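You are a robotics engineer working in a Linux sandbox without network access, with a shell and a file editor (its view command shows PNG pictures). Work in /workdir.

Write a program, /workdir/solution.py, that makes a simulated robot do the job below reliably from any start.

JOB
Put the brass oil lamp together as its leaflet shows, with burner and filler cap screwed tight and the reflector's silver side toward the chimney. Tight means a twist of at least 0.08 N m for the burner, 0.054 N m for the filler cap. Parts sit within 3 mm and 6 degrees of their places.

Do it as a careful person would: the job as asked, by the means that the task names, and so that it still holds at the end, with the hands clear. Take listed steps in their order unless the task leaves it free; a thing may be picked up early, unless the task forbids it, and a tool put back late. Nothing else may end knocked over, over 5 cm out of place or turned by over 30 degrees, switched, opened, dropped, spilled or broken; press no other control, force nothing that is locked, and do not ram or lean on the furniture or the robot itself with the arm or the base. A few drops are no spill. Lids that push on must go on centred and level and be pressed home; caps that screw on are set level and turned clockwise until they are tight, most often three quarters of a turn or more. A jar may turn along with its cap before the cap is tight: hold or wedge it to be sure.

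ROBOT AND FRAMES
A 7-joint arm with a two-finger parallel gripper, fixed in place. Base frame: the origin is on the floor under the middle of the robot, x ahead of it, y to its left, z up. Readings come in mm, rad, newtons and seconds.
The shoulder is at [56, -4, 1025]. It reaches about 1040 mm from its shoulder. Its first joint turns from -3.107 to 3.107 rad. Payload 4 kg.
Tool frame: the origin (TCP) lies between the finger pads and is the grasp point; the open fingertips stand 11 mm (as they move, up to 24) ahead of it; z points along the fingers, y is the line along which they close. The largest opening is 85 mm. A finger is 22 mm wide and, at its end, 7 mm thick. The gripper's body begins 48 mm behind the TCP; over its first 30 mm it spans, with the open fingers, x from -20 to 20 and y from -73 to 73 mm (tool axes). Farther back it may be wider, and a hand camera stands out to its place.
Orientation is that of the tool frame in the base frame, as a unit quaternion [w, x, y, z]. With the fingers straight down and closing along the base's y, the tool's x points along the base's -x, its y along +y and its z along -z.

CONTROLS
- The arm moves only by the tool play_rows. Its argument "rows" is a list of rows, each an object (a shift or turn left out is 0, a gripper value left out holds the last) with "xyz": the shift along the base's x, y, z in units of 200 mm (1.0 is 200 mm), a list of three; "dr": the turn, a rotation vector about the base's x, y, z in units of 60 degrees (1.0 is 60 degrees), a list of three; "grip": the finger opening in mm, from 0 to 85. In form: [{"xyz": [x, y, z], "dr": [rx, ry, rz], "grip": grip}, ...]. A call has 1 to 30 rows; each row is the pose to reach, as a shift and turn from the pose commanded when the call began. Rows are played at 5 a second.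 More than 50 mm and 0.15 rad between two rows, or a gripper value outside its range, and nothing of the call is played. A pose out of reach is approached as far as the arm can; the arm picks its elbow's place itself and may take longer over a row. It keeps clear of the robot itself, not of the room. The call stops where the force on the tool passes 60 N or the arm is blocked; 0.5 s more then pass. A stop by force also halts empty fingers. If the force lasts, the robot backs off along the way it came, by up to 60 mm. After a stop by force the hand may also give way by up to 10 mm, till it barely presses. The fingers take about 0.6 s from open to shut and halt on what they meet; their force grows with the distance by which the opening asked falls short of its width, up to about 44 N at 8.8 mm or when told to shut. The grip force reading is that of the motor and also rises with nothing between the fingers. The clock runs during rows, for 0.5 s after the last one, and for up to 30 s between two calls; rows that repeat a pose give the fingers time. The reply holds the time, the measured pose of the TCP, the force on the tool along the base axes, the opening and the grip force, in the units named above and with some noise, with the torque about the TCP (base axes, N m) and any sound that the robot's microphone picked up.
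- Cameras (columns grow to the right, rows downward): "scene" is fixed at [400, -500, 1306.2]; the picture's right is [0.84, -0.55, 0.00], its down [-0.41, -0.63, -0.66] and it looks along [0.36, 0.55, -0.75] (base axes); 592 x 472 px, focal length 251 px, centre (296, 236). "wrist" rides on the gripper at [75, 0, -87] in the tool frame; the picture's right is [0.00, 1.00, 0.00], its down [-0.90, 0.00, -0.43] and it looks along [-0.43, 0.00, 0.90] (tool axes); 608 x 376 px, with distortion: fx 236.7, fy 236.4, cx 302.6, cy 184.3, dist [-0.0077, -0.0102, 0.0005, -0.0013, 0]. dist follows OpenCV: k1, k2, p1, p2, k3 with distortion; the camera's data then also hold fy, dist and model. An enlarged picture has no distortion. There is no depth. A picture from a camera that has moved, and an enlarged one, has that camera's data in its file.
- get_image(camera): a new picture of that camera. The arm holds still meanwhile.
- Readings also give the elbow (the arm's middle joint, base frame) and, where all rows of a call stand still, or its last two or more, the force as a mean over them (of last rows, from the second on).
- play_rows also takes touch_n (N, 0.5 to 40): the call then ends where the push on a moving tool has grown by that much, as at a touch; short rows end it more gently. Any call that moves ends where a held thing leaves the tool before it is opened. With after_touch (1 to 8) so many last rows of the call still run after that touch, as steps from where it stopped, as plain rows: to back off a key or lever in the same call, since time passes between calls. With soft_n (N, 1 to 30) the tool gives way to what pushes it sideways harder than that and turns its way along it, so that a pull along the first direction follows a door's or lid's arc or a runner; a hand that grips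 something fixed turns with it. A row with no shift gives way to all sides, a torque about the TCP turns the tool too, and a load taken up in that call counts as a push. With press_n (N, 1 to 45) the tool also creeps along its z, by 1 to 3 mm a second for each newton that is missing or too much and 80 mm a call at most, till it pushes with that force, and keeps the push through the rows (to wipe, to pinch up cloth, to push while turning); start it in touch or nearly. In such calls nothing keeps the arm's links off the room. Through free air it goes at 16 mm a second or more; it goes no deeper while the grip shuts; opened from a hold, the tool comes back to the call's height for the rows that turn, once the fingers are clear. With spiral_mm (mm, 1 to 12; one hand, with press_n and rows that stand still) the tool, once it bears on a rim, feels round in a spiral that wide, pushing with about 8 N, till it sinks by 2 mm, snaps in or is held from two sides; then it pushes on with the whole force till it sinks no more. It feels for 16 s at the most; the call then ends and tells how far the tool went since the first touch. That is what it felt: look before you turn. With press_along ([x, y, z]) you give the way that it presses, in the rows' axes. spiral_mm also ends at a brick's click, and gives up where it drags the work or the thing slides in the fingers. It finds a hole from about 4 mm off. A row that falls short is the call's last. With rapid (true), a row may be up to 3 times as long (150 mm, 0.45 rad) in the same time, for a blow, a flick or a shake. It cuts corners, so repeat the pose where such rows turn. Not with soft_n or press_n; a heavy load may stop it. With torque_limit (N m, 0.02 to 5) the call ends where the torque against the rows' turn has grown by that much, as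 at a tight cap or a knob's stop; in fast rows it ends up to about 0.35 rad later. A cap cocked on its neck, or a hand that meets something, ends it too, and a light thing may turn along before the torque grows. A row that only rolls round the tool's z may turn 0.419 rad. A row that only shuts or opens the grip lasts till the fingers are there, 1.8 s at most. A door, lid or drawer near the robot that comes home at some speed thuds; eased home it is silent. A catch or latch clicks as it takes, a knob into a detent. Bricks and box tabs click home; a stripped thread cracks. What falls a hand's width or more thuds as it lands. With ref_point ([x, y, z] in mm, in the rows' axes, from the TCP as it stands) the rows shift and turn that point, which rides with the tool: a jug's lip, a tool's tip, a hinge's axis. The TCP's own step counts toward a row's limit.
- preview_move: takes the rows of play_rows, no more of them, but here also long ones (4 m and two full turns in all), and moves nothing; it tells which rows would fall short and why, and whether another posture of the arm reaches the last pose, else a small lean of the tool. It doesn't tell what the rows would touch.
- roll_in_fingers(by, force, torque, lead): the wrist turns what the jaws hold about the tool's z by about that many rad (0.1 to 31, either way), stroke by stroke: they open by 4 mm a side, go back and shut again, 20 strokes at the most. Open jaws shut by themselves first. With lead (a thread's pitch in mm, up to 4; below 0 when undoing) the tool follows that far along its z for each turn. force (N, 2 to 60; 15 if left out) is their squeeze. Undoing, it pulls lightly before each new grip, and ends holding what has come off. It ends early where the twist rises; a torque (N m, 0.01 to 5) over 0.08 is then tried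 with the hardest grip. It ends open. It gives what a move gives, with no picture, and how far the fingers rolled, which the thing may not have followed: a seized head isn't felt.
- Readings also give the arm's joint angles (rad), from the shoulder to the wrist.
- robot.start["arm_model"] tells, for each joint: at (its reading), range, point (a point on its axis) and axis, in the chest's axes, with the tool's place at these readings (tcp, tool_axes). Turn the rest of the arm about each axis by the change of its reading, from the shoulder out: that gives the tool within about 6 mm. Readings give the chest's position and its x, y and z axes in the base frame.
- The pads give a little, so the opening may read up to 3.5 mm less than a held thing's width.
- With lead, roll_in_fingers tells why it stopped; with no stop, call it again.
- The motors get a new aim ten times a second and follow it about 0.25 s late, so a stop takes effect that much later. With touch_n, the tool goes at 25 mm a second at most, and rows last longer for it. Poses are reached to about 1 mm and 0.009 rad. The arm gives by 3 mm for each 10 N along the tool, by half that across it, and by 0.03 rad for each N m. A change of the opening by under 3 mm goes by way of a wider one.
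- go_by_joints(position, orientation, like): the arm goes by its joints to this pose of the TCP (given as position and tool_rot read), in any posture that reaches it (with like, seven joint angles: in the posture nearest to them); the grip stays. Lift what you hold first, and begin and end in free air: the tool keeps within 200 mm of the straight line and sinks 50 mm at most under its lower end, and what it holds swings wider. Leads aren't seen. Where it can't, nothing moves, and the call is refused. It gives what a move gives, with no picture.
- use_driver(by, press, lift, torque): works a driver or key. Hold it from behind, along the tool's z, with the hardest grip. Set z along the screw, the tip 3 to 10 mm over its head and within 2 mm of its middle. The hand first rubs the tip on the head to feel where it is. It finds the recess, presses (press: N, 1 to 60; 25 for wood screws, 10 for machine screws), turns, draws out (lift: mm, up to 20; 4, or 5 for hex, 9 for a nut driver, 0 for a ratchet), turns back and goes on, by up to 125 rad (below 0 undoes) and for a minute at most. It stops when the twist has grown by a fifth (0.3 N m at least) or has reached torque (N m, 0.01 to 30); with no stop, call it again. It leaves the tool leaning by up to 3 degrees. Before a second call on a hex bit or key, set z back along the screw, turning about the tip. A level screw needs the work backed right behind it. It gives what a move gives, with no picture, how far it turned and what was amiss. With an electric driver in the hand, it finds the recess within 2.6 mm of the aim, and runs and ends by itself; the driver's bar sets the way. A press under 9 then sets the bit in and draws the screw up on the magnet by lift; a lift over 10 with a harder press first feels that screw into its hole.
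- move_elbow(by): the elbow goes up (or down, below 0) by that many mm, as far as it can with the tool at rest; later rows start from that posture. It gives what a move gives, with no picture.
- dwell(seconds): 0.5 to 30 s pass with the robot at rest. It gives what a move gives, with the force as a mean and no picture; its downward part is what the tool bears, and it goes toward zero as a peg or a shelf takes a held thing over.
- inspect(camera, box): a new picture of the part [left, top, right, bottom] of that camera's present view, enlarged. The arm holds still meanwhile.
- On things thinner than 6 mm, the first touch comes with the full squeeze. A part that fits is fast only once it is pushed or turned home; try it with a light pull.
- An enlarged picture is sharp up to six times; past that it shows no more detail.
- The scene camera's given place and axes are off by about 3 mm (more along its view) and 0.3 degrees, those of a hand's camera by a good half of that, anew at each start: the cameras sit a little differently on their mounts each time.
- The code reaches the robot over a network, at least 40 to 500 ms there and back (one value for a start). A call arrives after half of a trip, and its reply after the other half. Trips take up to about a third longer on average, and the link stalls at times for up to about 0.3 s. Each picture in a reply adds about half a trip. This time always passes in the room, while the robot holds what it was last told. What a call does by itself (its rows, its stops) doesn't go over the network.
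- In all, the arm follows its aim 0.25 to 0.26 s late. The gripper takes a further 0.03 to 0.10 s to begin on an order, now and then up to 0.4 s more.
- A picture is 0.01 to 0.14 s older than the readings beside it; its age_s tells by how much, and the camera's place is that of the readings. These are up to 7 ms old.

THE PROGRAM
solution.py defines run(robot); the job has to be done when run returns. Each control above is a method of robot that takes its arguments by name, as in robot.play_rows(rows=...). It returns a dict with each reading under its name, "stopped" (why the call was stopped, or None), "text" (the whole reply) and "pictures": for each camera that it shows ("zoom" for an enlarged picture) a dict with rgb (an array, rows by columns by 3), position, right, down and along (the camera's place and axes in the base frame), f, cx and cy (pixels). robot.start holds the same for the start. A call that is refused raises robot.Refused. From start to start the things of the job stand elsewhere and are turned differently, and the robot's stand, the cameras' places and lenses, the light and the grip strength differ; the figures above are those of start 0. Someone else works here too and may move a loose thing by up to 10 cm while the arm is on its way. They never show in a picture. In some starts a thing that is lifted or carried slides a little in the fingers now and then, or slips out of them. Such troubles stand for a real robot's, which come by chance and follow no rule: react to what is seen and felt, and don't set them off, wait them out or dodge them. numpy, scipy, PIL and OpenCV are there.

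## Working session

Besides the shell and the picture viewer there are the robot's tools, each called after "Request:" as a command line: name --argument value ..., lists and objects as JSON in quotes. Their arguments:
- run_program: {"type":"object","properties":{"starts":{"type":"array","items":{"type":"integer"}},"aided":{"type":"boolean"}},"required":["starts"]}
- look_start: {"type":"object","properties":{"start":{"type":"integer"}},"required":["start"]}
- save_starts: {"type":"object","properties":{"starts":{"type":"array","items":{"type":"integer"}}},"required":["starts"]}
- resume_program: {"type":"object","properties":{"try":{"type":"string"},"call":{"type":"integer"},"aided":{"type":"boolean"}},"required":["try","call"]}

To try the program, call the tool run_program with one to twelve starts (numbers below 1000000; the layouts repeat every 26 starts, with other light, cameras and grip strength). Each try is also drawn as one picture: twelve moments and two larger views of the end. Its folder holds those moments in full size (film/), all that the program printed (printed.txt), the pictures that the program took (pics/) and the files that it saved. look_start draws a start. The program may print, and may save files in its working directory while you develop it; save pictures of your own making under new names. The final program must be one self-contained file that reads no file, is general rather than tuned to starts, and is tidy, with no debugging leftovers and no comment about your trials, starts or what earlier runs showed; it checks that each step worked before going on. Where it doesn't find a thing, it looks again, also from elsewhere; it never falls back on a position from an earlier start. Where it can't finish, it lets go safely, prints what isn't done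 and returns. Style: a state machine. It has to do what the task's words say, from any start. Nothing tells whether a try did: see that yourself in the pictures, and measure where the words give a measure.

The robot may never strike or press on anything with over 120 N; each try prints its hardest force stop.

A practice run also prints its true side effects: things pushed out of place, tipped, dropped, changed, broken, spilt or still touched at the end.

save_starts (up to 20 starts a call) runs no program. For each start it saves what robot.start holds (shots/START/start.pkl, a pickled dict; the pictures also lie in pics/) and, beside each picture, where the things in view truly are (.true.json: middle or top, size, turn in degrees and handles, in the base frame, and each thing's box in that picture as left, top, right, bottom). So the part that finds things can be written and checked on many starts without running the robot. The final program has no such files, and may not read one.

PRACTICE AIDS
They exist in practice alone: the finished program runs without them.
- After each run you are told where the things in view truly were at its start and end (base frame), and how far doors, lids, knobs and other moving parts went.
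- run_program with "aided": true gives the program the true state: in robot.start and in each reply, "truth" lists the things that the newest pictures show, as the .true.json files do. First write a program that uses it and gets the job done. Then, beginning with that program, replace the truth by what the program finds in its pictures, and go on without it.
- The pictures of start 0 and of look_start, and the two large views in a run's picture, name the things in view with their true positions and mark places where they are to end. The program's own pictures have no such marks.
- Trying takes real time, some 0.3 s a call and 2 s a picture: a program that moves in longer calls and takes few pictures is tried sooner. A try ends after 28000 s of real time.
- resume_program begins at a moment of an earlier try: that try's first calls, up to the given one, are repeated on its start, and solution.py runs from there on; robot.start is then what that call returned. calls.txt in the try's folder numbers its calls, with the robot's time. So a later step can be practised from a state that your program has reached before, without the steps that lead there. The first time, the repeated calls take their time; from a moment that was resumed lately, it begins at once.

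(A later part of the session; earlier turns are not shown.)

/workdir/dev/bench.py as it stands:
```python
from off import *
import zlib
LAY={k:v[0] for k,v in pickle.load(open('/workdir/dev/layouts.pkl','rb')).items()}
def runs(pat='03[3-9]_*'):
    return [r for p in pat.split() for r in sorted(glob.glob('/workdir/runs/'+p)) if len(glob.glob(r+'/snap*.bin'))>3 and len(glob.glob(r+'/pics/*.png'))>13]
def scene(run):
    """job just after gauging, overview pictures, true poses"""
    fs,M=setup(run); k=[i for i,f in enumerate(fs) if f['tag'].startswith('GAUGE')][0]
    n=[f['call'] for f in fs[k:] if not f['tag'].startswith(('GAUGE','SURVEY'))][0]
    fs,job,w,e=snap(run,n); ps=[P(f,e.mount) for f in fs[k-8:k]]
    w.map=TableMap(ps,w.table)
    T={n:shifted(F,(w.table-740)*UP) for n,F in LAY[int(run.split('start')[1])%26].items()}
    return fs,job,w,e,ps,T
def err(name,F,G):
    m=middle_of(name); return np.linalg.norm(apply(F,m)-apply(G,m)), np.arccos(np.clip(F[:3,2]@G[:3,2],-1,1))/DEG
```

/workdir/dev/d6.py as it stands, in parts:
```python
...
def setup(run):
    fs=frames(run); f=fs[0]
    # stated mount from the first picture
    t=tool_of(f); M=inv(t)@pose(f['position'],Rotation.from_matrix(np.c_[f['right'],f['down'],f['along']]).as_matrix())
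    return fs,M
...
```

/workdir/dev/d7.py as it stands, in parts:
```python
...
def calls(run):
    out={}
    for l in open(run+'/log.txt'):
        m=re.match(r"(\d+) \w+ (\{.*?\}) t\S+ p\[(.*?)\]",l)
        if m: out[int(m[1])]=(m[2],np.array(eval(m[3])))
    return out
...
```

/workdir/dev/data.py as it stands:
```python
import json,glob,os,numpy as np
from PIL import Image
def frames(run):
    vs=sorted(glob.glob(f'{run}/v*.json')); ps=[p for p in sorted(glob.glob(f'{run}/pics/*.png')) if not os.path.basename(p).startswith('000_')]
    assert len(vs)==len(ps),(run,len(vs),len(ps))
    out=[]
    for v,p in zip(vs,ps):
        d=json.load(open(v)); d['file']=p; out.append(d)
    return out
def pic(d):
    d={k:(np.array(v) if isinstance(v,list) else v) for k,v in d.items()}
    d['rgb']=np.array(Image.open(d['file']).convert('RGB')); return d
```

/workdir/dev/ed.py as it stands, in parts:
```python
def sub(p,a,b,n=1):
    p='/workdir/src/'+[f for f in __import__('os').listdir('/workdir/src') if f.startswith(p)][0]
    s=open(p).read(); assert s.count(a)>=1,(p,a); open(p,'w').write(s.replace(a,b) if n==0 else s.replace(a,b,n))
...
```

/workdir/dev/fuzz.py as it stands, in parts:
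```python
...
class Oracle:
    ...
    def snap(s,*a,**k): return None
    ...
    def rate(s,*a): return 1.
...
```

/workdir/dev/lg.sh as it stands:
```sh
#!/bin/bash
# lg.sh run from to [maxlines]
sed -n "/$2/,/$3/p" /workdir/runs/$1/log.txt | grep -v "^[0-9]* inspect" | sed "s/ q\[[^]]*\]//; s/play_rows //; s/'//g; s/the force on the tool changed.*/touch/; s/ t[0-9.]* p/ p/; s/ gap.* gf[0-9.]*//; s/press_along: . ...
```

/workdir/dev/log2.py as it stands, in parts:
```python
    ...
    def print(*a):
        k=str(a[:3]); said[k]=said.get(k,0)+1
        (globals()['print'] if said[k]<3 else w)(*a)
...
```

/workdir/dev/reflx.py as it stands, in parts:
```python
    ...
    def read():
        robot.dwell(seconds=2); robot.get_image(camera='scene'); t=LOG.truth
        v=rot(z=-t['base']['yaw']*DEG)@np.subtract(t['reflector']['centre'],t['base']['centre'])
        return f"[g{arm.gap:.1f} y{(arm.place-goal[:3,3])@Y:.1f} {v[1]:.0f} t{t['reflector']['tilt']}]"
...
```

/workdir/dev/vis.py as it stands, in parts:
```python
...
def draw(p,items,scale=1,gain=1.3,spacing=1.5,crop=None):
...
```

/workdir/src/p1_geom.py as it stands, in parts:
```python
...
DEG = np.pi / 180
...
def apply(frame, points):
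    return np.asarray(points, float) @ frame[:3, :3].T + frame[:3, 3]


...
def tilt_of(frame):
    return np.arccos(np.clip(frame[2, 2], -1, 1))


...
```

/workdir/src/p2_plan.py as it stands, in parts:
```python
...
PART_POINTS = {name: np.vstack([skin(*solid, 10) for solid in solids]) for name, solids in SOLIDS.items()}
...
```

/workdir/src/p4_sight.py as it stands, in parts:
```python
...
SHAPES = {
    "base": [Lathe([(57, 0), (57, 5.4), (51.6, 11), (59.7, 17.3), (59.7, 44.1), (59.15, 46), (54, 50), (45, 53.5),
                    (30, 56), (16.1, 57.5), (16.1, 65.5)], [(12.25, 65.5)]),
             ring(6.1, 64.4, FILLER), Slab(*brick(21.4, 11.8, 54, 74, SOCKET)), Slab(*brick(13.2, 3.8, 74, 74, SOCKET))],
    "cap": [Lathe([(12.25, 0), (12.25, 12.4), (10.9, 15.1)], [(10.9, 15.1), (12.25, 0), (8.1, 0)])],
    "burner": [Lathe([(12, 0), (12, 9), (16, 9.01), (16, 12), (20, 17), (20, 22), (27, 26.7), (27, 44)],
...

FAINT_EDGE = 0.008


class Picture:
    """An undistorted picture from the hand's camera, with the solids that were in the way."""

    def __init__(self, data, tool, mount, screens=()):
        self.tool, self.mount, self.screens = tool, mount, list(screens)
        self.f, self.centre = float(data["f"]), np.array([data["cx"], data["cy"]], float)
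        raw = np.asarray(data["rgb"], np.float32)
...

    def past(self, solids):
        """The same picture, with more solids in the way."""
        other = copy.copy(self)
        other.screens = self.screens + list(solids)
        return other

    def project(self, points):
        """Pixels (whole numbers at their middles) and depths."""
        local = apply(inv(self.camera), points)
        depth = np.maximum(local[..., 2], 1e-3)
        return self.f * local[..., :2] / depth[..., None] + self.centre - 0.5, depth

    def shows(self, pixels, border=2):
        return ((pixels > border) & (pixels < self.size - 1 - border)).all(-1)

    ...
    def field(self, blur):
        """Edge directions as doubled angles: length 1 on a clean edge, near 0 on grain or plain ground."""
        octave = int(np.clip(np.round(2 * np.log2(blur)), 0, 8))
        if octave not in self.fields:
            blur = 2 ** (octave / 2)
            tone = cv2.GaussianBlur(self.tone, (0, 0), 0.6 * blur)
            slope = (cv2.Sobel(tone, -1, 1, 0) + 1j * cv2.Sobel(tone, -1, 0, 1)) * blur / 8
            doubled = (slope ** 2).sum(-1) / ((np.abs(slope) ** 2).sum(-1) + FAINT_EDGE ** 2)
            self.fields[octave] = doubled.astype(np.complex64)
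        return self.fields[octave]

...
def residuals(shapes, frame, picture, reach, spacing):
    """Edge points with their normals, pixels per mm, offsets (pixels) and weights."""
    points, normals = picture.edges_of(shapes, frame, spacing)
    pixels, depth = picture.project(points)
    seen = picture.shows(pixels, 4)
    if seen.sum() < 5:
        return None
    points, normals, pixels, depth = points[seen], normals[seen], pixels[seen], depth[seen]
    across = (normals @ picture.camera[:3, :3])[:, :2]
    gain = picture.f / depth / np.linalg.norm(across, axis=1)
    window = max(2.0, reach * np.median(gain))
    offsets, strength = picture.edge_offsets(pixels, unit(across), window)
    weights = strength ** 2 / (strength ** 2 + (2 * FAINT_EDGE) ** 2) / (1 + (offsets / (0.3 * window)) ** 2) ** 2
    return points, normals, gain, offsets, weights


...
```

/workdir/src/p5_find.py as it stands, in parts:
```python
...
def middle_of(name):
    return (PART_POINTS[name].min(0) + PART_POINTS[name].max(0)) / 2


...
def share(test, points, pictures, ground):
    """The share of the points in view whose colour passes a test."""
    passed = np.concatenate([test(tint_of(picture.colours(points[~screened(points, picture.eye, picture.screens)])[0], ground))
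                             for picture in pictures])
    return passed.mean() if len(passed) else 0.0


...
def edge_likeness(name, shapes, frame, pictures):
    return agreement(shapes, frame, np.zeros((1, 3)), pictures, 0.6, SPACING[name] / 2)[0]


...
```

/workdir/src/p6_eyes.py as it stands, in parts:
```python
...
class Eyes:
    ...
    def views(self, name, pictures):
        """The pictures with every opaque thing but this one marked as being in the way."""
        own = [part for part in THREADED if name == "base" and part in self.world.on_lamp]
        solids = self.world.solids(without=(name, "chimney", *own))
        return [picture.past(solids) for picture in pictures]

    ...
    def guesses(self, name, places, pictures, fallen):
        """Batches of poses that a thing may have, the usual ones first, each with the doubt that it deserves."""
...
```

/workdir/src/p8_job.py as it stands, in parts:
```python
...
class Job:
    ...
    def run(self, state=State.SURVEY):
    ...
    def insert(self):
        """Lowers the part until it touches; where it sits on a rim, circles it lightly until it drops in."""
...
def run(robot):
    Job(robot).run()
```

```bash
cd /workdir/dev; cat > b4.py <<'E'
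from bench import *
import vis, multiprocessing as mp
name=sys.argv[1]
FAINTS=(0.008,0.03,0.05,0.08)
def one(run):
    line=run[-11:]
    for faint in FAINTS:
        vis.FAINT_EDGE=faint
        fs,job,w,e,ps,T=scene(run); V=e.views(name,ps); w.poses.pop(name,None)
        places=w.map.places(name); res={}
        for k,(doubt,batch) in enumerate(e.guesses(name,places,V,False)):
            for F in batch:
                d,a=err(name,F,T[name]); key='true' if d<7 and a<15 else 'way' if d<20 else 'far'
                res[key]=max(res.get(key,0),e.rate(name,F,ps))
        line+=' | '+' '.join(f"{res.get(k,0):.2f}" for k in('true','way','far'))
    return line
if __name__=='__main__':
    with mp.Pool(2) as pool:
        for o in pool.imap(one,runs(sys.argv[2])): print(o,flush=True)
E
time OMP_NUM_THREADS=1 timeout 560 python b4.py dome '039_*'
```

```text
039_start42 | 0.64 0.60 0.52 | 0.61 0.49 0.50 | 0.57 0.40 0.49 | 0.51 0.30 0.46
039_start44 | 0.69 0.67 0.53 | 0.65 0.57 0.50 | 0.60 0.48 0.49 | 0.54 0.36 0.45
039_start46 | 0.73 0.66 0.23 | 0.69 0.58 0.29 | 0.65 0.49 0.27 | 0.59 0.39 0.25
039_start49 | 0.58 0.57 0.49 | 0.55 0.00 0.49 | 0.52 0.00 0.47 | 0.48 0.00 0.46
039_start50 | 0.65 0.00 0.60 | 0.60 0.45 0.43 | 0.56 0.00 0.37 | 0.50 0.00 0.34
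039_start52 | 0.48 0.63 0.52 | 0.41 0.53 0.52 | 0.39 0.45 0.50 | 0.34 0.34 0.44
039_start55 | 0.62 0.00 0.52 | 0.58 0.00 0.47 | 0.53 0.00 0.49 | 0.46 0.00 0.47
real	9m20.010s
user	0m0.322s
sys	0m0.048s
```

```bash
cd /workdir/dev; pkill -f b4.py; cat > b5.py <<'E'
from bench import *
import vis
run='/workdir/runs/'+sys.argv[1]; name='dome'
fs,job,w,e,ps,T=scene(run); V=e.views(name,ps); w.poses.pop(name,None)
t=time.time(); places=w.map.places(name); print(len(places))
rows=[]
for k,(doubt,batch) in enumerate(e.guesses(name,places,V,False)):
    print('batch',k,round(time.time()-t))
    for F in batch:
        d,a=err(name,F,T[name]); r=e.rate(name,F,ps); el=edge_likeness(name,SHAPES[name],F,V)
        per=[round(float(edge_likeness(name,SHAPES[name],F,[v])),2) for v in V]
        print(np.round(F[:3,3]),round(tilt_of(F)/DEG),'d %.1f'%d,'rate %.2f edge %.2f'%(r,el),per)
        if r>0.42 and len(rows)<4:
            ims=[]
            for p in ps:
                q,_=p.project(apply(F,middle_of(name)))
                if p.shows(q,20):
                    im=draw(p,[(name,F)],scale=4,spacing=3); x,y=((q+.5)*4).astype(int); im=np.pad(im,((100,100),(100,100),(0,0)))[y:y+200,x:x+200]; ims.append(im)
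            rows.append(np.hstack((ims+[np.zeros((200,200,3),np.uint8)]*6)[:6]))
cv2.imwrite('/workdir/m.png',np.vstack(rows)[...,::-1])
E
python b5.py 039_start52
```

```text
31968
batch 0 3
[ 706. -244.  740.] 0 d 255.5 rate 0.05 edge 0.05 [0.11, 0.01, 0.01, 0.0, 0.0, 0.0, 0.0, 0.0]
[ 580. -474.  740.] 0 d 6.6 rate 0.48 edge 0.48 [0.48, 0.34, 0.0, 0.0, 0.0, 0.0, 0.37, 0.54]
[ 713. -252.  740.] 0 d 252.3 rate 0.05 edge 0.05 [0.09, 0.05, -0.0, 0.0, 0.0, 0.0, 0.0, 0.0]
[ 579. -463.  740.] 0 d 7.7 rate 0.37 edge 0.37 [0.36, 0.32, 0.0, 0.0, 0.0, 0.0, 0.36, 0.3]
[ 711. -231.  740.] 0 d 270.0 rate 0.00 edge 0.00 [0.08, -0.03, -0.06, 0.0, 0.0, 0.0, 0.0, 0.0]
[ 712. -234.  740.] 0 d 267.7 rate 0.03 edge 0.03 [0.13, -0.02, -0.04, 0.0, 0.0, 0.0, 0.0, 0.0]
batch 1 26
[ 565. -473.  759.] 90 d 3.2 rate 0.63 edge 0.63 [0.6, 0.52, 0.0, 0.0, 0.0, 0.0, 0.59, 0.58]
[ 703. -498.  759.] 91 d 138.6 rate 0.18 edge 0.64 [0.61, 0.46, 0.0, 0.0, 0.0, 0.0, 0.0, 0.0]
[ 692. -232.  759.] 90 d 263.0 rate 0.00 edge 0.00 [0.12, -0.02, -0.16, 0.0, 0.0, 0.0, 0.0, 0.0]
[520.  32. 759.] 90 d 507.4 rate 0.45 edge 0.45 [0.0, 0.32, 0.29, 0.37, 0.49, 0.46, 0.5, 0.0]
[ 676. -597.  759.] 88 d 167.7 rate 0.52 edge 0.52 [0.52, 0.0, 0.0, 0.0, 0.0, 0.0, 0.0, 0.0]
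[ 700. -236.  759.] 89 d 256.5 rate 0.23 edge 0.23 [0.18, 0.3, 0.13, 0.0, 0.0, 0.0, 0.0, 0.0]
```

View /workdir/m.png

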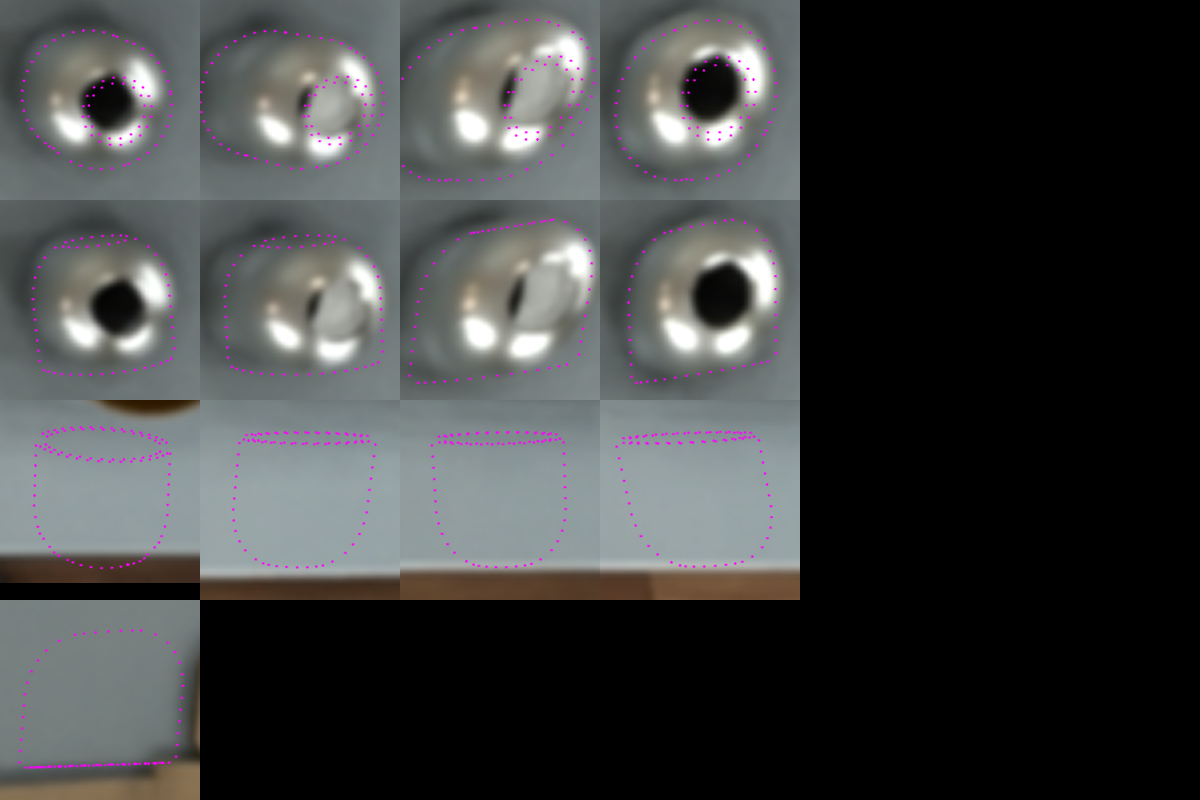

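```bash
cd /workdir/dev; cat > b6.py <<'E'
from bench import *
import vis, multiprocessing as mp
def one(run):
    fs,job,w,e,ps,T=scene(run); line=run[-11:]; g=w.map.colour
    for name in ('dome','wick','chimney','cap','burner'):
        F=w.poses.get(name)
        if F is None or err(name,F,T[name])[0]>8: F=T[name]
        V=e.views(name,ps); inner=apply(F,middle_of(name)+0.7*(PART_POINTS[name]-middle_of(name)))
        line+=f' | {name[:4]} '+' '.join('%.2f'%share(lambda t:t[...,1]>th,inner,V,g) for th in (.2,.4))+' '+'%.2f'%share(lambda t:t[...,1]<-.4,inner,V,g)
    return line+f' {g.round()}'
if __name__=='__main__':
    with mp.Pool(2) as pool:
        for o in pool.imap(one,runs(sys.argv[1])): print(o,flush=True)
E
time OMP_NUM_THREADS=1 python b6.py '035_* 039_*'; cd ..; for r in runs/03[34]_*; do echo $r $(grep -h "^## find" $r/log.txt | awk '$4=="True"' | grep -v "tilt 0 " | grep -v "tilt 0$" | awk '{print $3, $(NF>14?0:0)}' | grep -o "^[a-z]* \|tilt [0-9]*" | tr '\n' ' '); done
```

```text
035_start27 | dome 0.26 0.17 0.16 | wick 0.64 0.35 0.12 | chim 0.02 0.00 0.00 | cap 0.00 0.00 0.72 | burn 0.00 0.00 1.00 [ 99. 108. 111.]
035_start28 | dome 0.35 0.20 0.16 | wick 0.60 0.40 0.11 | chim 0.01 0.00 0.00 | cap 0.00 0.00 0.35 | burn 0.00 0.00 0.98 [101. 107. 106.]
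035_start32 | dome 0.34 0.23 0.28 | wick 0.45 0.27 0.27 | chim 0.00 0.00 0.00 | cap 0.00 0.00 0.87 | burn 0.00 0.00 0.87 [ 98. 107. 108.]
035_start33 | dome 0.33 0.18 0.20 | wick 0.46 0.23 0.21 | chim 0.01 0.00 0.00 | cap 0.00 0.00 0.53 | burn 0.04 0.02 0.79 [110. 120. 122.]
035_start43 | dome 0.24 0.15 0.22 | wick 0.56 0.28 0.15 | chim 0.02 0.00 0.00 | cap 0.00 0.00 0.80 | burn 0.00 0.00 0.97 [ 96. 109. 116.]
035_start45 | dome 0.24 0.15 0.21 | wick 0.36 0.15 0.25 | chim 0.01 0.00 0.00 | cap 0.00 0.00 0.66 | burn 0.00 0.00 0.99 [111. 122. 128.]
035_start47 | dome 0.22 0.14 0.17 | wick 0.45 0.18 0.26 | chim 0.00 0.00 0.00 | cap 0.00 0.00 0.75 | burn 0.00 0.00 0.99 [100. 108. 110.]
035_start48 | dome 0.33 0.17 0.21 | wick 0.62 0.37 0.07 | chim 0.00 0.00 0.00 | cap 0.00 0.00 0.69 | burn 0.00 0.00 0.99 [109. 116. 116.]
035_start51 | dome 0.42 0.25 0.16 | wick 0.62 0.46 0.10 | chim 0.00 0.00 0.00 | cap 0.00 0.00 0.23 | burn 0.00 0.00 0.99 [90. 94. 92.]
035_start57 | dome 0.29 0.19 0.18 | wick 0.40 0.24 0.19 | chim 0.09 0.00 0.00 | cap 0.00 0.00 0.49 | burn 0.00 0.00 0.99 [101. 113. 120.]
035_start65 | dome 0.38 0.19 0.16 | wick 0.60 0.27 0.15 | chim 0.02 0.00 0.00 | cap 0.00 0.00 0.63 | burn 0.06 0.02 0.52 [120. 131. 136.]
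035_start67 | dome 0.42 0.22 0.14 | wick 0.31 0.18 0.40 | chim 0.02 0.00 0.00 | cap 0.00 0.00 0.73 | burn 0.00 0.00 1.00 [119. 128. 131.]
039_start42 | dome 0.32 0.21 0.22 | wick 0.38 0.21 0.26 | chim 0.00 0.00 0.00 | cap 0.00 0.00 0.69 | burn 0.00 0.00 0.97 [108. 116. 117.]
039_start44 | dome 0.41 0.25 0.12 | wick 0.55 0.24 0.12 | chim 0.00 0.00 0.00 | cap 0.00 0.00 0.77 | burn 0.00 0.00 0.99 [114. 123. 125.]
039_start46 | dome 0.34 0.23 0.19 | wick 0.51 0.19 0.18 | chim 0.08 0.00 0.00 | cap 0.00 0.00 0.27 | burn 0.00 0.00 0.97 [106. 114. 115.]
039_start49 | dome 0.26 0.14 0.26 | wick 0.58 0.37 0.15 | chim 0.02 0.00 0.00 | cap 0.00 0.00 0.29 | burn 0.00 0.00 0.99 [112. 122. 127.]
039_start50 | dome 0.32 0.19 0.14 | wick 0.51 0.35 0.17 | chim 0.00 0.00 0.00 | cap 0.00 0.00 0.50 | burn 0.00 0.00 0.98 [110. 117. 119.]
039_start52 | dome 0.29 0.14 0.08 | wick 0.60 0.34 0.14 | chim 0.04 0.00 0.00 | cap 0.01 0.00 0.34 | burn 0.00 0.00 0.98 [ 96. 103. 103.]
039_start55 | dome 0.32 0.19 0.21 | wick 0.46 0.26 0.18 | chim 0.01 0.00 0.00 | cap 0.00 0.00 0.47 | burn 0.00 0.00 0.99 [109. 118. 125.]
039_start56 | dome 0.33 0.18 0.10 | wick 0.56 0.29 0.16 | chim 0.00 0.00 0.00 | cap 0.00 0.00 0.68 | burn 0.00 0.00 0.99 [121. 121. 118.]
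039_start60 | dome 0.35 0.23 0.18 | wick 0.59 0.38 0.17 | chim 0.05 0.00 0.00 | cap 0.00 0.00 0.45 | burn 0.00 0.00 0.99 [ 93. 100. 100.]
039_start61 | dome 0.36 0.19 0.21 | wick 0.73 0.43 0.09 | chim 0.00 0.00 0.00 | cap 0.00 0.00 0.65 | burn 0.00 0.00 0.99 [113. 124. 127.]
039_start62 | dome 0.32 0.19 0.20 | wick 0.64 0.22 0.11 | chim 0.00 0.00 0.00 | cap 0.00 0.00 0.13 | burn 0.00 0.00 1.00 [133. 142. 145.]
039_start63 | dome 0.27 0.18 0.20 | wick 0.52 0.27 0.17 | chim 0.07 0.00 0.00 | cap 0.00 0.00 0.51 | burn 0.00 0.00 0.98 [120. 125. 124.]
runs/033_start0 reflector tilt 1 reflector tilt 1 reflector tilt 1 reflector tilt 1 wick tilt 85
runs/033_start1 reflector tilt 1 reflector tilt 1 reflector tilt 1 burner tilt 60 reflector tilt 1 wick tilt 90 reflector tilt 1 wick tilt 91 reflector tilt 1
runs/033_start12 reflector tilt 1 reflector tilt 1 reflector tilt 1 reflector tilt 1 reflector tilt 1 reflector tilt 1 burner tilt 61
runs/033_start15 reflector tilt 1 reflector tilt 1 reflector tilt 1 reflector tilt 1 cap tilt 29 cap tilt 180 reflector tilt 1 cap tilt 91 burner tilt 61
runs/033_start18 reflector tilt 1 burner tilt 60 reflector tilt 1 burner tilt 60 reflector tilt 1 burner tilt 60 reflector tilt 1 burner tilt 60 reflector tilt 1 burner tilt 61 burner tilt 60 reflector tilt 1 burner tilt 60
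runs/033_start19 wick tilt 90
runs/033_start23 burner tilt 180 burner tilt 180 reflector tilt 1 burner tilt 180 reflector tilt 1 burner tilt 180 burner tilt 180 reflector tilt 1 burner tilt 180 reflector tilt 1 burner tilt 180
runs/033_start4 reflector tilt 1 reflector tilt 1 burner tilt 60 burner tilt 60 burner tilt 60 burner tilt 60 burner tilt 60 reflector tilt 1 burner tilt 60 burner tilt 60
runs/033_start5 reflector tilt 1 reflector tilt 1 reflector tilt 1 reflector tilt 1 reflector tilt 1 reflector tilt 1 reflector tilt 1
runs/033_start8 reflector tilt 1 reflector tilt 1 reflector tilt 1 burner tilt 61 reflector tilt 1 wick tilt 90
runs/034_start0 reflector tilt 1 reflector tilt 1
runs/034_start13 reflector tilt 1 burner tilt 62 burner tilt 61
runs/034_start16
runs/034_start19 reflector tilt 1
runs/034_start21 reflector tilt 1
runs/034_start24 reflector tilt 1
runs/034_start5
runs/034_start9 reflector tilt 1 reflector tilt 1
real	0m5.762s
user	0m9.850s
sys	0m0.556s
```

```bash
cd /workdir; cat dev/ed.py; cat dev/d6.py | head -30; cat dev/data.py | head -30; ls dev | tr '\n' ' '
```

```text
def sub(p,a,b,n=1):
    p='/workdir/src/'+[f for f in __import__('os').listdir('/workdir/src') if f.startswith(p)][0]
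    s=open(p).read(); assert s.count(a)>=1,(p,a); open(p,'w').write(s.replace(a,b) if n==0 else s.replace(a,b,n))
def between(p,a,z,b):
    p='/workdir/src/'+[f for f in __import__('os').listdir('/workdir/src') if f.startswith(p)][0]
    s=open(p).read(); i=s.index(a); j=s.index(z,i); open(p,'w').write(s[:i]+b+s[j:])
from vis import *
import pickle
def start_mount(run):
    d=json.load(open(f'{run}/pics/000_wrist.json')); s=int(run.split('start')[1])%26
    return d
def setup(run):
    fs=frames(run); f=fs[0]
    # stated mount from the first picture
    t=tool_of(f); M=inv(t)@pose(f['position'],Rotation.from_matrix(np.c_[f['right'],f['down'],f['along']]).as_matrix())
    return fs,M
if __name__=='__main__':
  for run in sys.argv[1:]:
    fs,M0=setup(run); print(run,fs[8]['quat'],fs[8]['right'],fs[8]['tcp'],fs[8]['position'])
    for use,zs in (('GAUGE',9),('GAUGE SURVEY',9),('GAUGE',0),('GAUGE SURVEY',0)):
        M=M0.copy(); B=tpose(fs[8]['truth'],'base'); ps=[P(f,M) for f in fs[:12] if f['tag'].split()[0] in use]
        for r in (4,1.5): B=fit(SHAPES['base'],B,ps,[3,3,zs,0,0,.05],spacing=2,reach=r,mount_slack=[2,2,3,.004,.004,.004])
        print(' ',use,B[:3,3],M[:3,3],turn_of(NOM[:3,:3].T@M[:3,:3])/DEG,end=' ')
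        V=[f for f in fs if f['tag'].startswith('VERIFY')][:4]
        for k in range(0,len(V),2):
            name=V[k]['tag'].split()[1]; vs=[P(f,M) for f in V[k:k+2]]; b=shifted(tpose(V[k]['truth'],'base'),[0,0,B[2,3]-740]); scr=[(b@pose(SEAT[name])@o,h) for o,h in SOLIDS[name]]
            for r in (2.5,1): b=fit(SHAPES['base'],b,[v.past(scr) for v in vs],[2,2,2,0,0,.05],spacing=2,reach=r)
            F=b@pose(SEAT[name]); F=fit(SHAPES[name],F,[v.past([(b@o,h) for o,h in SOLIDS['base']]) for v in vs],[1,1,2,0,0,0],spacing=SPACING[name]/2,reach=2)
            print(f'| {name} bz{b[2,3]-B[2,3]:.2f}',(inv(b@pose(SEAT[name]))@F)[:3,3],end=' ')
        print()
    ims=[draw(v,[('base',b),(name,F)],1.5) for v in vs]; cat(ims,f'/tmp/{run[-1]}.png',2)
import json,glob,os,numpy as np
from PIL import Image
def frames(run):
    vs=sorted(glob.glob(f'{run}/v*.json')); ps=[p for p in sorted(glob.glob(f'{run}/pics/*.png')) if not os.path.basename(p).startswith('000_')]
    assert len(vs)==len(ps),(run,len(vs),len(ps))
    out=[]
    for v,p in zip(vs,ps):
        d=json.load(open(v)); d['file']=p; out.append(d)
    return out
def pic(d):
    d={k:(np.array(v) if isinstance(v,list) else v) for k,v in d.items()}
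    d['rgb']=np.array(Image.open(d['file']).convert('RGB')); return d
b2.py b3.py b4.py b5.py b6.py bench.py berr.py bundle.py c1.py c10.py c11.py c2.py c3.py c4.py c5.py c6.py c7.py c8.py c9.py d1.py d10.py d11.py d12.py d13.py d14.py d15.py d16.py d17.py d2.py d3.py d4.py d5.py d6.py d7.py d8.py d9.py data.py drop.py dropdata.py e1.py e10.py e2.py e3.py e4.py e5.py e6.py e7.py e8.py e9.py ed.py fuzz.py fz.sh j1.py kin.py kin0.py layouts.pkl lg.sh lib0.py lib1.py log.py log2.py mounts.pkl off.py ortho.py refl.py reflx.py res.sh slides.py t1.py vis.py viz.py 
```

```bash
cd /workdir/dev; sed -i 's/^FAINTS=.*/FAINTS=(0.008,0.04)/' b3.py; (time OMP_NUM_THREADS=1 python b3.py burner,chimney,wick '033_* 039_start4* 039_start6*') 2>&1 | grep -v " PIC " | cut -c3- 
```

```text
33_start0 149 LOC burner t0 | 0.68 0.54 0.64 e13.5 | 0.59 0.45 0.56 e13.8
33_start0 188 LOC burner t0 | 0.67 0.52 0.63 e14.1 | 0.58 0.48 0.56 e14.1
33_start0 277 LOC wick t0 | 0.78 0.00 0.85 e4.4 | 0.75 0.00 0.85 e4.4
33_start1 137 LOC burner t0 | 0.85 0.55 0.59 e1.6 | 0.83 0.48 0.49 e1.6
33_start1 179 LOC burner t60 | 0.36 0.84 0.56 e53.1 | 0.32 0.81 0.51 e53.8
33_start1 264 LOC wick t0 | 0.78 0.00 0.85 e4.2 | 0.76 0.00 0.85 e4.2
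3_start12 308 LOC burner t0 | 0.83 0.52 0.57 e2.9 | 0.82 0.42 0.47 e2.9
3_start15 251 LOC burner t0 | 0.84 0.67 0.61 e2.7 | 0.81 0.58 0.52 e2.7
3_start18 141 LOC burner t0 | 0.84 0.56 0.61 e2.0 | 0.81 0.45 0.52 e2.0
3_start19 173 LOC burner t0 | 0.83 0.57 0.69 e3.9 | 0.80 0.47 0.60 e3.9
3_start19 216 LOC burner t0 | 0.82 0.62 0.58 e52.9 | 0.79 0.58 0.48 e52.9
3_start19 291 LOC wick t0 | 0.77 0.00 0.83 e5.4 | 0.75 0.00 0.83 e5.4
3_start23 152 LOC burner t0 | 0.83 0.54 0.56 e1.9 | 0.81 0.46 0.44 e1.9
33_start4 146 LOC burner t0 | 0.83 0.64 0.62 e0.9 | 0.81 0.58 0.52 e0.9
33_start5 162 LOC burner t0 | 0.83 0.66 0.59 e1.0 | 0.81 0.55 0.54 e1.0
33_start8 147 LOC burner t0 | 0.83 0.61 0.57 e3.3 | 0.81 0.55 0.47 e3.3
33_start8 190 LOC burner t61 | 0.43 0.76 0.46 e47.7 | 0.26 0.74 0.39 e47.6
33_start8 274 LOC wick t0 | 0.78 0.00 0.83 e4.5 | 0.77 0.00 0.83 e4.5
9_start42 109 LOC burner t0 | 0.85 0.56 0.53 e0.6 | 0.83 0.46 0.44 e0.6
9_start42 179 LOC wick t0 | 0.78 0.00 0.84 e4.1 | 0.76 0.00 0.84 e4.2
9_start42 270 LOC chimney t0 | 0.65 0.34 0.13 e0.4 | 0.47 0.21 0.14 e0.4
9_start44 148 LOC burner t0 | 0.83 0.53 0.64 e2.0 | 0.81 0.52 0.52 e2.0
9_start44 232 LOC wick t0 | 0.79 0.00 0.84 e5.7 | 0.77 0.00 0.84 e5.8
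9_start44 333 LOC chimney t0 | 0.67 0.26 0.21 e2.7 | 0.43 0.17 0.16 e2.8
9_start46 101 LOC burner t0 | 0.81 0.67 0.54 e1.8 | 0.80 0.61 0.53 e1.8
9_start46 181 LOC wick t0 | 0.78 0.00 0.85 e5.8 | 0.76 0.00 0.85 e5.8
9_start46 289 LOC chimney t0 | 0.65 0.33 0.11 e1.8 | 0.46 0.22 0.11 e2.6
9_start49 116 LOC burner t0 | 0.84 0.51 0.56 e2.0 | 0.83 0.45 0.47 e2.0
9_start49 198 LOC wick t0 | 0.79 0.00 0.85 e5.8 | 0.77 0.00 0.84 e5.8
9_start49 327 LOC chimney t0 | 0.61 0.25 0.18 e1.9 | 0.40 0.21 0.11 e2.1
9_start60 131 LOC burner t0 | 0.84 0.63 0.62 e2.9 | 0.81 0.54 0.47 e2.9
9_start60 204 LOC wick t0 | 0.78 0.00 0.84 e4.6 | 0.77 0.00 0.84 e4.6
9_start60 301 LOC chimney t0 | 0.76 0.20 0.26 e2.5 | 0.52 0.12 0.22 e2.5
9_start61 97 LOC burner t0 | 0.85 0.59 0.59 e1.1 | 0.84 0.49 0.49 e1.1
9_start61 174 LOC wick t0 | 0.78 0.00 0.84 e4.5 | 0.76 0.00 0.83 e4.4
9_start61 300 LOC chimney t0 | 0.60 0.28 0.14 e1.1 | 0.29 0.16 0.12 e1.1
9_start62 111 LOC burner t0 | 0.84 0.63 0.64 e5.0 | 0.81 0.56 0.56 e5.0
9_start62 190 LOC wick t0 | 0.75 0.00 0.78 e6.6 | 0.73 0.00 0.78 e6.6
9_start62 308 LOC chimney t0 | 0.61 0.26 0.18 e4.1 | 0.39 0.14 0.17 e4.3
9_start63 107 LOC burner t0 | 0.86 0.58 0.61 e1.7 | 0.84 0.49 0.50 e1.7
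9_start63 181 LOC wick t0 | 0.79 0.00 0.85 e5.0 | 0.76 0.00 0.84 e4.8
9_start63 283 LOC chimney t0 | 0.66 0.31 0.21 e0.4 | 0.38 0.11 0.15 e0.4

al	0m44.941s
er	1m24.195s
s	0m0.762s
```

```bash
cd /workdir; cp -r src keep/src_040pre; cat > /tmp/e.py <<'E'
import sys; sys.path.insert(0,'dev')
from ed import *
# contrast floor per thing
sub('p4','''FAINT_EDGE = 0.008


class Picture:
    """An undistorted picture from the hand's camera, with the solids that were in the way."""

    def __init__(self, data, tool, mount, screens=()):
        self.tool, self.mount, self.screens = tool, mount, list(screens)
''','''# The contrast under which an edge counts for little. The dome mirrors the table, and soft shadows round it mislead.
FAINT_EDGE, FAINT_ON_DOME = 0.008, 0.06


class Picture:
    """An undistorted picture, with the solids that were in the way."""

    def __init__(self, data, tool, mount, screens=()):
        self.tool, self.mount, self.screens, self.faint = tool, mount, list(screens), FAINT_EDGE
''')
sub('p4','''    def past(self, solids):
        """The same picture, with more solids in the way."""
        other = copy.copy(self)
        other.screens = self.screens + list(solids)
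''','''    def past(self, solids, faint=FAINT_EDGE):
        """The same picture, with more solids in the way."""
        other = copy.copy(self)
        other.screens, other.faint = self.screens + list(solids), faint
''')
sub('p4','''        if octave not in self.fields:''','''        if (octave, self.faint) not in self.fields:''')
sub('p4','''+ FAINT_EDGE ** 2)
            self.fields[octave] = doubled.astype(np.complex64)
        return self.fields[octave]''','''+ self.faint ** 2)
            self.fields[octave, self.faint] = doubled.astype(np.complex64)
        return self.fields[octave, self.faint]''')
sub('p4','(2 * FAINT_EDGE) ** 2','(2 * picture.faint) ** 2')
sub('p6','return [picture.past(solids) for picture in pictures]','return [picture.past(solids, FAINT_ON_DOME if name == "dome" else FAINT_EDGE) for picture in pictures]')
E
python /tmp/e.py; cd dev; cat > b7.py <<'E'
from bench import *
# fallen parts in surveys of aided runs: bright share
for run in runs('033_*'):
    fs,M=setup(run)
    idx=[i for i,f in enumerate(fs) if f['tag'].startswith('SURVEY') and i>12 and not fs[i-1]['tag'].startswith('SURVEY')]
    for i in idx:
        name=fs[i]['tag'].split()[1]
        if name not in('wick','dome') or i+8>=len(fs): continue
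        _,job,w,e=snap(run,fs[i+8]['call']-1); ps=[P(f,e.mount) for f in fs[i:i+8]]
        if name not in w.poses: continue
        F=w.poses[name]; V=e.views(name,ps); inner=apply(F,middle_of(name)+0.7*(PART_POINTS[name]-middle_of(name))); g=w.map.colour
        print(run[-11:],name,round(tilt_of(F)/DEG),np.round(apply(F,middle_of(name))-fs[i+7]['truth'][name]['centre']),'%.2f'%e.rate(name,F,ps),[round(float(share(lambda t:(t[...,1]>th)&(np.ptp(t,axis=-1)<.35),inner,V,g)),2) for th in(.2,.4)])
for run,call in (('039_start52',365),('039_start56',322)):
    run='/workdir/runs/'+run; fs,job,w,e=snap(run,call); ps=[P(f,e.mount) for f in fs if f['call']<call and f['tag'].startswith('SURVEY')][-8:]
    name='dome'; F=w.poses[name]; V=e.views(name,ps); inner=apply(F,middle_of(name)+0.7*(PART_POINTS[name]-middle_of(name))); g=w.map.colour
    print(run[-11:],name,round(tilt_of(F)/DEG),'%.2f'%e.rate(name,F,ps),[round(float(share(lambda t:(t[...,1]>th)&(np.ptp(t,axis=-1)<.35),inner,V,g)),2) for th in(.2,.4)])
E
python b7.py
```

```text
/033_start1 wick 90 [-1.  0. -1.] 0.76 [0.01, 0.0]
039_start52 dome 180 0.45 [0.0, 0.0]
039_start56 dome 90 0.34 [0.22, 0.16]
```

```bash
cd /workdir; dev/lg.sh 039_start52 "STATE LOCATE dome @31" "real" 150 | grep -v "^[0-9]* {n: [0-9]*, g: 85" | cut -c1-150
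```

```text
## STATE LOCATE dome @313
314 {n: 2, g: 54.0, d: [0.0, 0.0, 0.0]} p[583.3, -485.3, 804.1] F[-0.5, 0.3, 0.4] Tz0.0 
315 {n: 6, g: 54.0, d: [0.0, 0.0, 40.3]} p[583.7, -485.5, 845.4] F[0.2, -0.1, -0.6] Tz-0.02 
316 {n: 2, g: 54.0, d: [-2.5, -4.0, -1.0]} p[581.2, -489.2, 844.6] F[-0.5, 0.1, -0.4] Tz-0.02 
## check dome True 0.59 [ 583.8 -458.5  758.2] d [ 1.3  4.6 -0. ] yaw -90.7 tilt 87.0 
## grasp [0. 0.]
## STATE PICK dome @317
318 {touch_n: 5, n: 12, g: 54.0, d: [2.3, 4.2, -40.0]} p[583.4, -485.0, 804.3] F[-0.4, -0.4, 0.1] Tz0.0 
319 {touch_n: 5, n: 7, g: 54.0, d: [0.1, 0.0, -22.3]} p[582.9, -485.2, 782.6] F[0.7, 0.1, 0.7] Tz0.0 
320 {n: 2, g: 54.0, d: [0.6, 0.2, -0.6]} p[584.4, -485.1, 781.7] F[1.0, -0.4, 0.3] Tz0.0 
321 {n: 2, g: 54.0, d: [-0.9, 0.1, 0.3]} p[583.4, -485.3, 782.8] F[-1.0, 0.0, -0.6] Tz0.02 
## check dome True 0.49 [ 583.  -461.1  758.1] d [-0.8 -2.6 -0.1] yaw -91.5 tilt 87.6 
323 dwell {seconds: 1.5} p[583.4, -485.3, 782.6] F[0.1, -0.1, 0.4] Tz-0.01 
## load None -0.13
324 {n: 2, g: 0.0, d: [0.0, 0.0, 0.0]} p[583.9, -485.9, 785.0] F[0.2, -0.5, 3.3] Tz0.01 
325 {n: 5, g: 0.0, d: [0.0, 0.0, 28.0]} p[582.1, -485.3, 809.5] F[-0.1, 0.5, -0.2] Tz-0.04 
## STATE CARRY dome @325
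## TROUBLE CARRY the seat of the dome cant be reached -> PUT_BACK
## STATE PUT_BACK dome @325
326 {n: 6, g: 0.0, d: [0.0, 0.0, 37.1]} p[583.0, -485.6, 846.6] F[0.5, -0.3, 0.5] Tz-0.01 
327 {n: 23, g: 0.0, d: [1.0, 43.5, 0.0]} p[584.0, -442.2, 847.6] F[-0.4, -0.4, -0.2] Tz0.02 
328 {n: 5, g: 0.0, d: [0.2, 6.0, -1.0]} p[584.1, -435.2, 846.0] F[-0.2, 0.1, 0.2] Tz0.01 
329 {touch_n: 3, n: 13, g: 0.0, d: [0.1, -1.0, -34.4]} p[584.0, -436.7, 810.8] F[0.2, -0.2, -0.2] Tz0.01 
330 {n: 2, g: 0.0, d: [0.2, 0.5, 0.8]} p[583.9, -435.5, 811.9] F[0.0, -0.1, 0.0] Tz0.02 
331 {n: 2, g: 0.0, d: [0.3, -0.7, -0.3]} p[584.3, -435.8, 811.5] F[0.7, -0.5, -0.5] Tz0.0 
332 {n: 2, g: 0.0, d: [-0.1, -0.4, 0.1]} p[584.6, -437.0, 811.5] F[0.0, 0.8, -0.1] Tz-0.03 
333 {n: 2, g: 0.0, d: [-0.4, 0.8, 0.1]} p[584.1, -436.2, 811.4] F[-0.2, -0.8, -0.1] Tz0.04 
334 {touch_n: 3, n: 23, g: 0.0, d: [-0.0, -0.0, -65.6]} p[584.2, -436.1, 793.1] F[-1.3, 0.4, 0.5] Tz0.02 ["stopped in row 9: touch
335 {n: 2, g: 48.0, d: [0.0, 0.0, 0.0]} p[583.3, -436.7, 793.3] F[0.3, -0.1, -0.1] Tz-0.06 
336 {n: 7, g: 48.0, d: [-39.0, -15.3, 29.2]} p[545.3, -451.0, 823.4] F[1.3, -0.8, -0.2] Tz0.01 
## STATE SURVEY dome @336
340 go_by_joints {position: [600.0728199522392, -350.0, 1116.553024730162], orientation: [np.float64(1.4491318391935026e-17), np.float64(0.99144486137
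## find base True 0.78 [ 659.4 -171.6  740. ] yaw -74 tilt 0 
## find block True 0.87 [625.2  27.4 740. ] yaw 87 tilt 0 
## find reflector True 0.76 [683.9  24.  745. ] yaw -94 tilt 1 
## find chimney True 0.72 [ 641. -304.  740.] yaw -0 tilt 0 
## find dome True 0.70 [ 552.  -430.6  774. ] yaw -0 tilt 180 
## cpu 66
## STATE NEXT dome @361
## STATE LOCATE dome @361
362 {n: 2, g: 54.0, d: [0.0, 0.0, 0.0]} p[485.3, -349.8, 1132.1] F[0.7, -0.3, -1.0] Tz0.02 
363 {n: 8, g: 54.0, d: [0.0, 0.0, -132.1]} p[484.4, -350.7, 999.8] F[-0.1, 0.0, 0.2] Tz0.02 
364 {n: 22, g: 54.0, d: [52.1, -24.7, 0.2]} p[537.0, -374.0, 999.7] F[0.7, -0.3, 0.1] Tz-0.03 
365 {n: 9, g: 54.0, d: [-0.5, -1.4, -157.0]} p[535.3, -375.9, 843.1] F[0.0, 0.2, -0.7] Tz0.0 
## check dome True 0.86 [ 554.6 -435.4  774. ] d [ 2.6 -4.8  0. ] yaw -0.0 tilt 180.0 
## grasp [285.  45.]
## STATE PICK dome @366
367 {touch_n: 5, n: 12, g: 54.0, d: [3.8, -4.3, -40.4]} p[540.4, -380.6, 801.0] F[0.0, -0.6, -0.4] Tz-0.01 
368 {touch_n: 5, n: 14, g: 54.0, d: [8.2, -35.2, -35.2]} p[548.6, -415.2, 767.0] F[-0.2, 0.0, -0.7] Tz0.03 
369 {n: 2, g: 54.0, d: [0.0, -0.6, -1.2]} p[548.8, -416.2, 765.6] F[0.3, -0.3, -0.3] Tz-0.01 
## check dome True 0.86 [ 555.  -435.2  774. ] d [0.4 0.2 0. ] yaw -0.0 tilt 180.0 
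371 dwell {seconds: 1.5} p[548.9, -416.2, 765.7] F[-1.2, -1.2, 0.0] Tz0.0 
## load None 0.09
372 {n: 2, g: 0.0, d: [0.0, 0.0, 0.0]} p[549.0, -416.2, 765.8] F[-0.3, 0.2, -0.4] Tz0.02 
373 {n: 5, g: 0.0, d: [0.0, 0.0, 28.0]} p[549.8, -415.1, 794.7] F[0.0, -0.9, -0.2] Tz0.02 
## STATE CARRY dome @373
## TROUBLE CARRY the seat of the dome cant be reached -> PUT_BACK
## STATE PUT_BACK dome @373
374 {n: 6, g: 0.0, d: [0.0, 0.0, 47.7]} p[548.4, -415.7, 841.8] F[-0.7, 0.0, -0.2] Tz-0.01 
375 {n: 23, g: 0.0, d: [48.3, -18.4, 0.6]} p[597.1, -433.9, 842.2] F[0.9, 0.5, -0.3] Tz-0.02 
376 {touch_n: 3, n: 13, g: 0.0, d: [-0.4, -0.2, -34.8]} p[596.7, -434.5, 807.9] F[0.3, 1.0, -0.2] Tz0.04 
377 {n: 2, g: 0.0, d: [0.0, 0.4, -0.5]} p[596.4, -434.7, 806.5] F[0.6, 0.4, -0.5] Tz0.02 
378 {n: 2, g: 0.0, d: [0.3, 0.6, 0.9]} p[597.2, -433.6, 808.1] F[0.1, -0.1, -0.8] Tz-0.02 
379 {n: 2, g: 0.0, d: [-0.5, -0.5, -0.7]} p[597.0, -433.7, 806.8] F[0.5, -0.3, -0.1] Tz0.04 
380 {touch_n: 3, n: 28, g: 0.0, d: [-0.0, -0.0, -78.6]} p[596.9, -434.7, 780.8] F[0.3, -0.4, 1.1] Tz-0.02 ["stopped in row 11: touch
381 {n: 2, g: 48.0, d: [0.0, 0.0, 0.0]} p[596.7, -434.4, 780.7] F[-0.9, -0.5, 0.2] Tz0.0 
382 {n: 5, g: 48.0, d: [-12.8, -15.9, 29.5]} p[583.8, -448.9, 810.9] F[0.4, -0.1, -0.1] Tz0.0 
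## STATE SURVEY dome @382
## RECOVER dome there is no clear way
## STATE RECOVER dome @383
## STATE SURVEY dome @385
## RECOVER dome there is no clear way
## STATE RECOVER dome @386
## STATE SURVEY dome @388
## RECOVER dome there is no clear way
## STATE RECOVER dome @389
## STATE SURVEY dome @391
## RECOVER dome there is no clear way
## STATE RECOVER dome @392
## STATE SURVEY dome @394
## RECOVER dome there is no clear way
## STATE RECOVER dome @395
## STATE SURVEY dome @397
## RECOVER dome there is no clear way
## STATE RECOVER dome @398
## STATE SURVEY dome @400
## STATE FINISH dome @400
## Not done: dome, reflector, chimney (there is no clear way).
## real 2072 s, cpu 255 calls 402
```

```bash
cd /workdir; dev/lg.sh 039_start52 "STATE SURVEY dome @382" "real" 150 | cut -c1-150 | head -12; grep "^38[0-9] \|^400 " runs/039_start52/log.txt | grep -o "p\[.*" | cut -c1-200; cd dev; cat > /tmp/w.py <<'E'
import sys; sys.path.insert(0,'/workdir/dev')
from bench import *
run='/workdir/runs/039_start52'
fs,job,w,e=snap(run,382); arm=job.arm
print(job.grasp, w.poses['dome'].round(2))
L=open(run+'/log.txt').read()
print([l for l in L.split('\n') if l.startswith('382 ')])
print(open(run+'/calls.txt').read().split('\n')[380:384])
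E
python /tmp/w.py
```

```text
## STATE SURVEY dome @382
383 {n: 2, g: 85.0, d: [0.0, 0.0, 0.0]} p[583.9, -448.8, 810.8] F[0.3, 0.3, 0.9] Tz-0.02 
## RECOVER dome there is no clear way
## STATE RECOVER dome @383
384 {n: 2, g: 85.0, d: [0.0, 0.0, 0.0]} p[583.9, -448.8, 810.8] F[-0.2, 0.1, 0.0] Tz0.01 
385 {n: 5, g: 85.0, d: [0.0, 0.0, 25.0]} p[584.1, -449.7, 835.3] F[-0.8, 0.7, -0.3] Tz0.02 
## STATE SURVEY dome @385
386 {n: 2, g: 85.0, d: [0.0, 0.0, 0.0]} p[584.1, -449.6, 835.0] F[0.7, 0.0, 0.0] Tz0.0 
## RECOVER dome there is no clear way
## STATE RECOVER dome @386
387 {n: 2, g: 85.0, d: [0.0, 0.0, 0.0]} p[584.1, -449.6, 835.1] F[-0.8, -0.2, 0.3] Tz-0.02 
388 {n: 5, g: 85.0, d: [0.0, 0.0, 25.0]} p[585.1, -450.3, 860.5] F[-0.1, 0.5, 0.8] Tz0.01 
p[596.9, -434.7, 780.8] F[0.3, -0.4, 1.1] Tz-0.02 gap36.5 gf36.9 q[-0.9, 1.4, 0.1, 0.5, -0.7, 1.5, -1.2] ["stopped in row 11: the force on the tool changed by as much as was asked; the commanded pose 
p[596.7, -434.4, 780.7] F[-0.9, -0.5, 0.2] Tz0.0 gap48.3 gf0.1 q[-0.9, 1.3, 0.1, 0.5, -0.7, 1.5, -1.2] 
p[583.8, -448.9, 810.9] F[0.4, -0.1, -0.1] Tz0.0 gap48.3 gf0.0 q[-0.9, 1.3, 0.2, 0.4, -0.7, 1.6, -1.2] 
p[583.9, -448.8, 810.8] F[0.3, 0.3, 0.9] Tz-0.02 gap85.3 gf0.0 q[-0.9, 1.3, 0.2, 0.4, -0.7, 1.6, -1.2] 
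p[583.9, -448.8, 810.8] F[-0.2, 0.1, 0.0] Tz0.01 gap85.3 gf0.1 q[-0.9, 1.3, 0.2, 0.4, -0.7, 1.6, -1.2] 
p[584.1, -449.7, 835.3] F[-0.8, 0.7, -0.3] Tz0.02 gap85.3 gf0.1 q[-0.9, 1.3, 0.1, 0.4, -0.7, 1.7, -1.2] 
p[584.1, -449.6, 835.0] F[0.7, 0.0, 0.0] Tz0.0 gap85.3 gf0.1 q[-0.9, 1.3, 0.1, 0.4, -0.7, 1.7, -1.2] 
p[584.1, -449.6, 835.1] F[-0.8, -0.2, 0.3] Tz-0.02 gap85.3 gf0.1 q[-0.9, 1.3, 0.1, 0.4, -0.7, 1.7, -1.2] 
p[585.1, -450.3, 860.5] F[-0.1, 0.5, 0.8] Tz0.01 gap85.3 gf0.0 q[-0.9, 1.3, 0.1, 0.3, -0.7, 1.7, -1.3] 
p[584.9, -450.1, 859.8] F[-0.9, -0.3, -0.3] Tz0.02 gap85.3 gf0.1 q[-0.9, 1.3, 0.1, 0.4, -0.7, 1.7, -1.3] 
p[568.4, -436.9, 961.1] F[-0.1, -0.8, -1.0] Tz0.02 gap85.3 gf0.0 q[-0.9, 1.2, 0.1, 0.3, -0.7, 1.8, -1.4] 
(np.float64(4.974188368183839), np.float64(0.7853981633974483)) [[   0.11    0.78    0.61  589.64]
 [   0.14   -0.62    0.77 -443.74]
 [   0.98   -0.     -0.18  762.64]
 [   0.      0.      0.      1.  ]]
["382 play_rows {'n': 5, 'g': 48.0, 'd': [-12.8, -15.9, 29.5]} t933.4 p[583.8, -448.9, 810.9] F[0.4, -0.1, -0.1] Tz0.0 gap48.3 gf0.0 q[-0.9, 1.3, 0.2, 0.4, -0.7, 1.6, -1.2] "]
['381 931.4 s play_rows', '382 933.4 s play_rows', '383 935.2 s play_rows', '384 940.8 s play_rows']
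```

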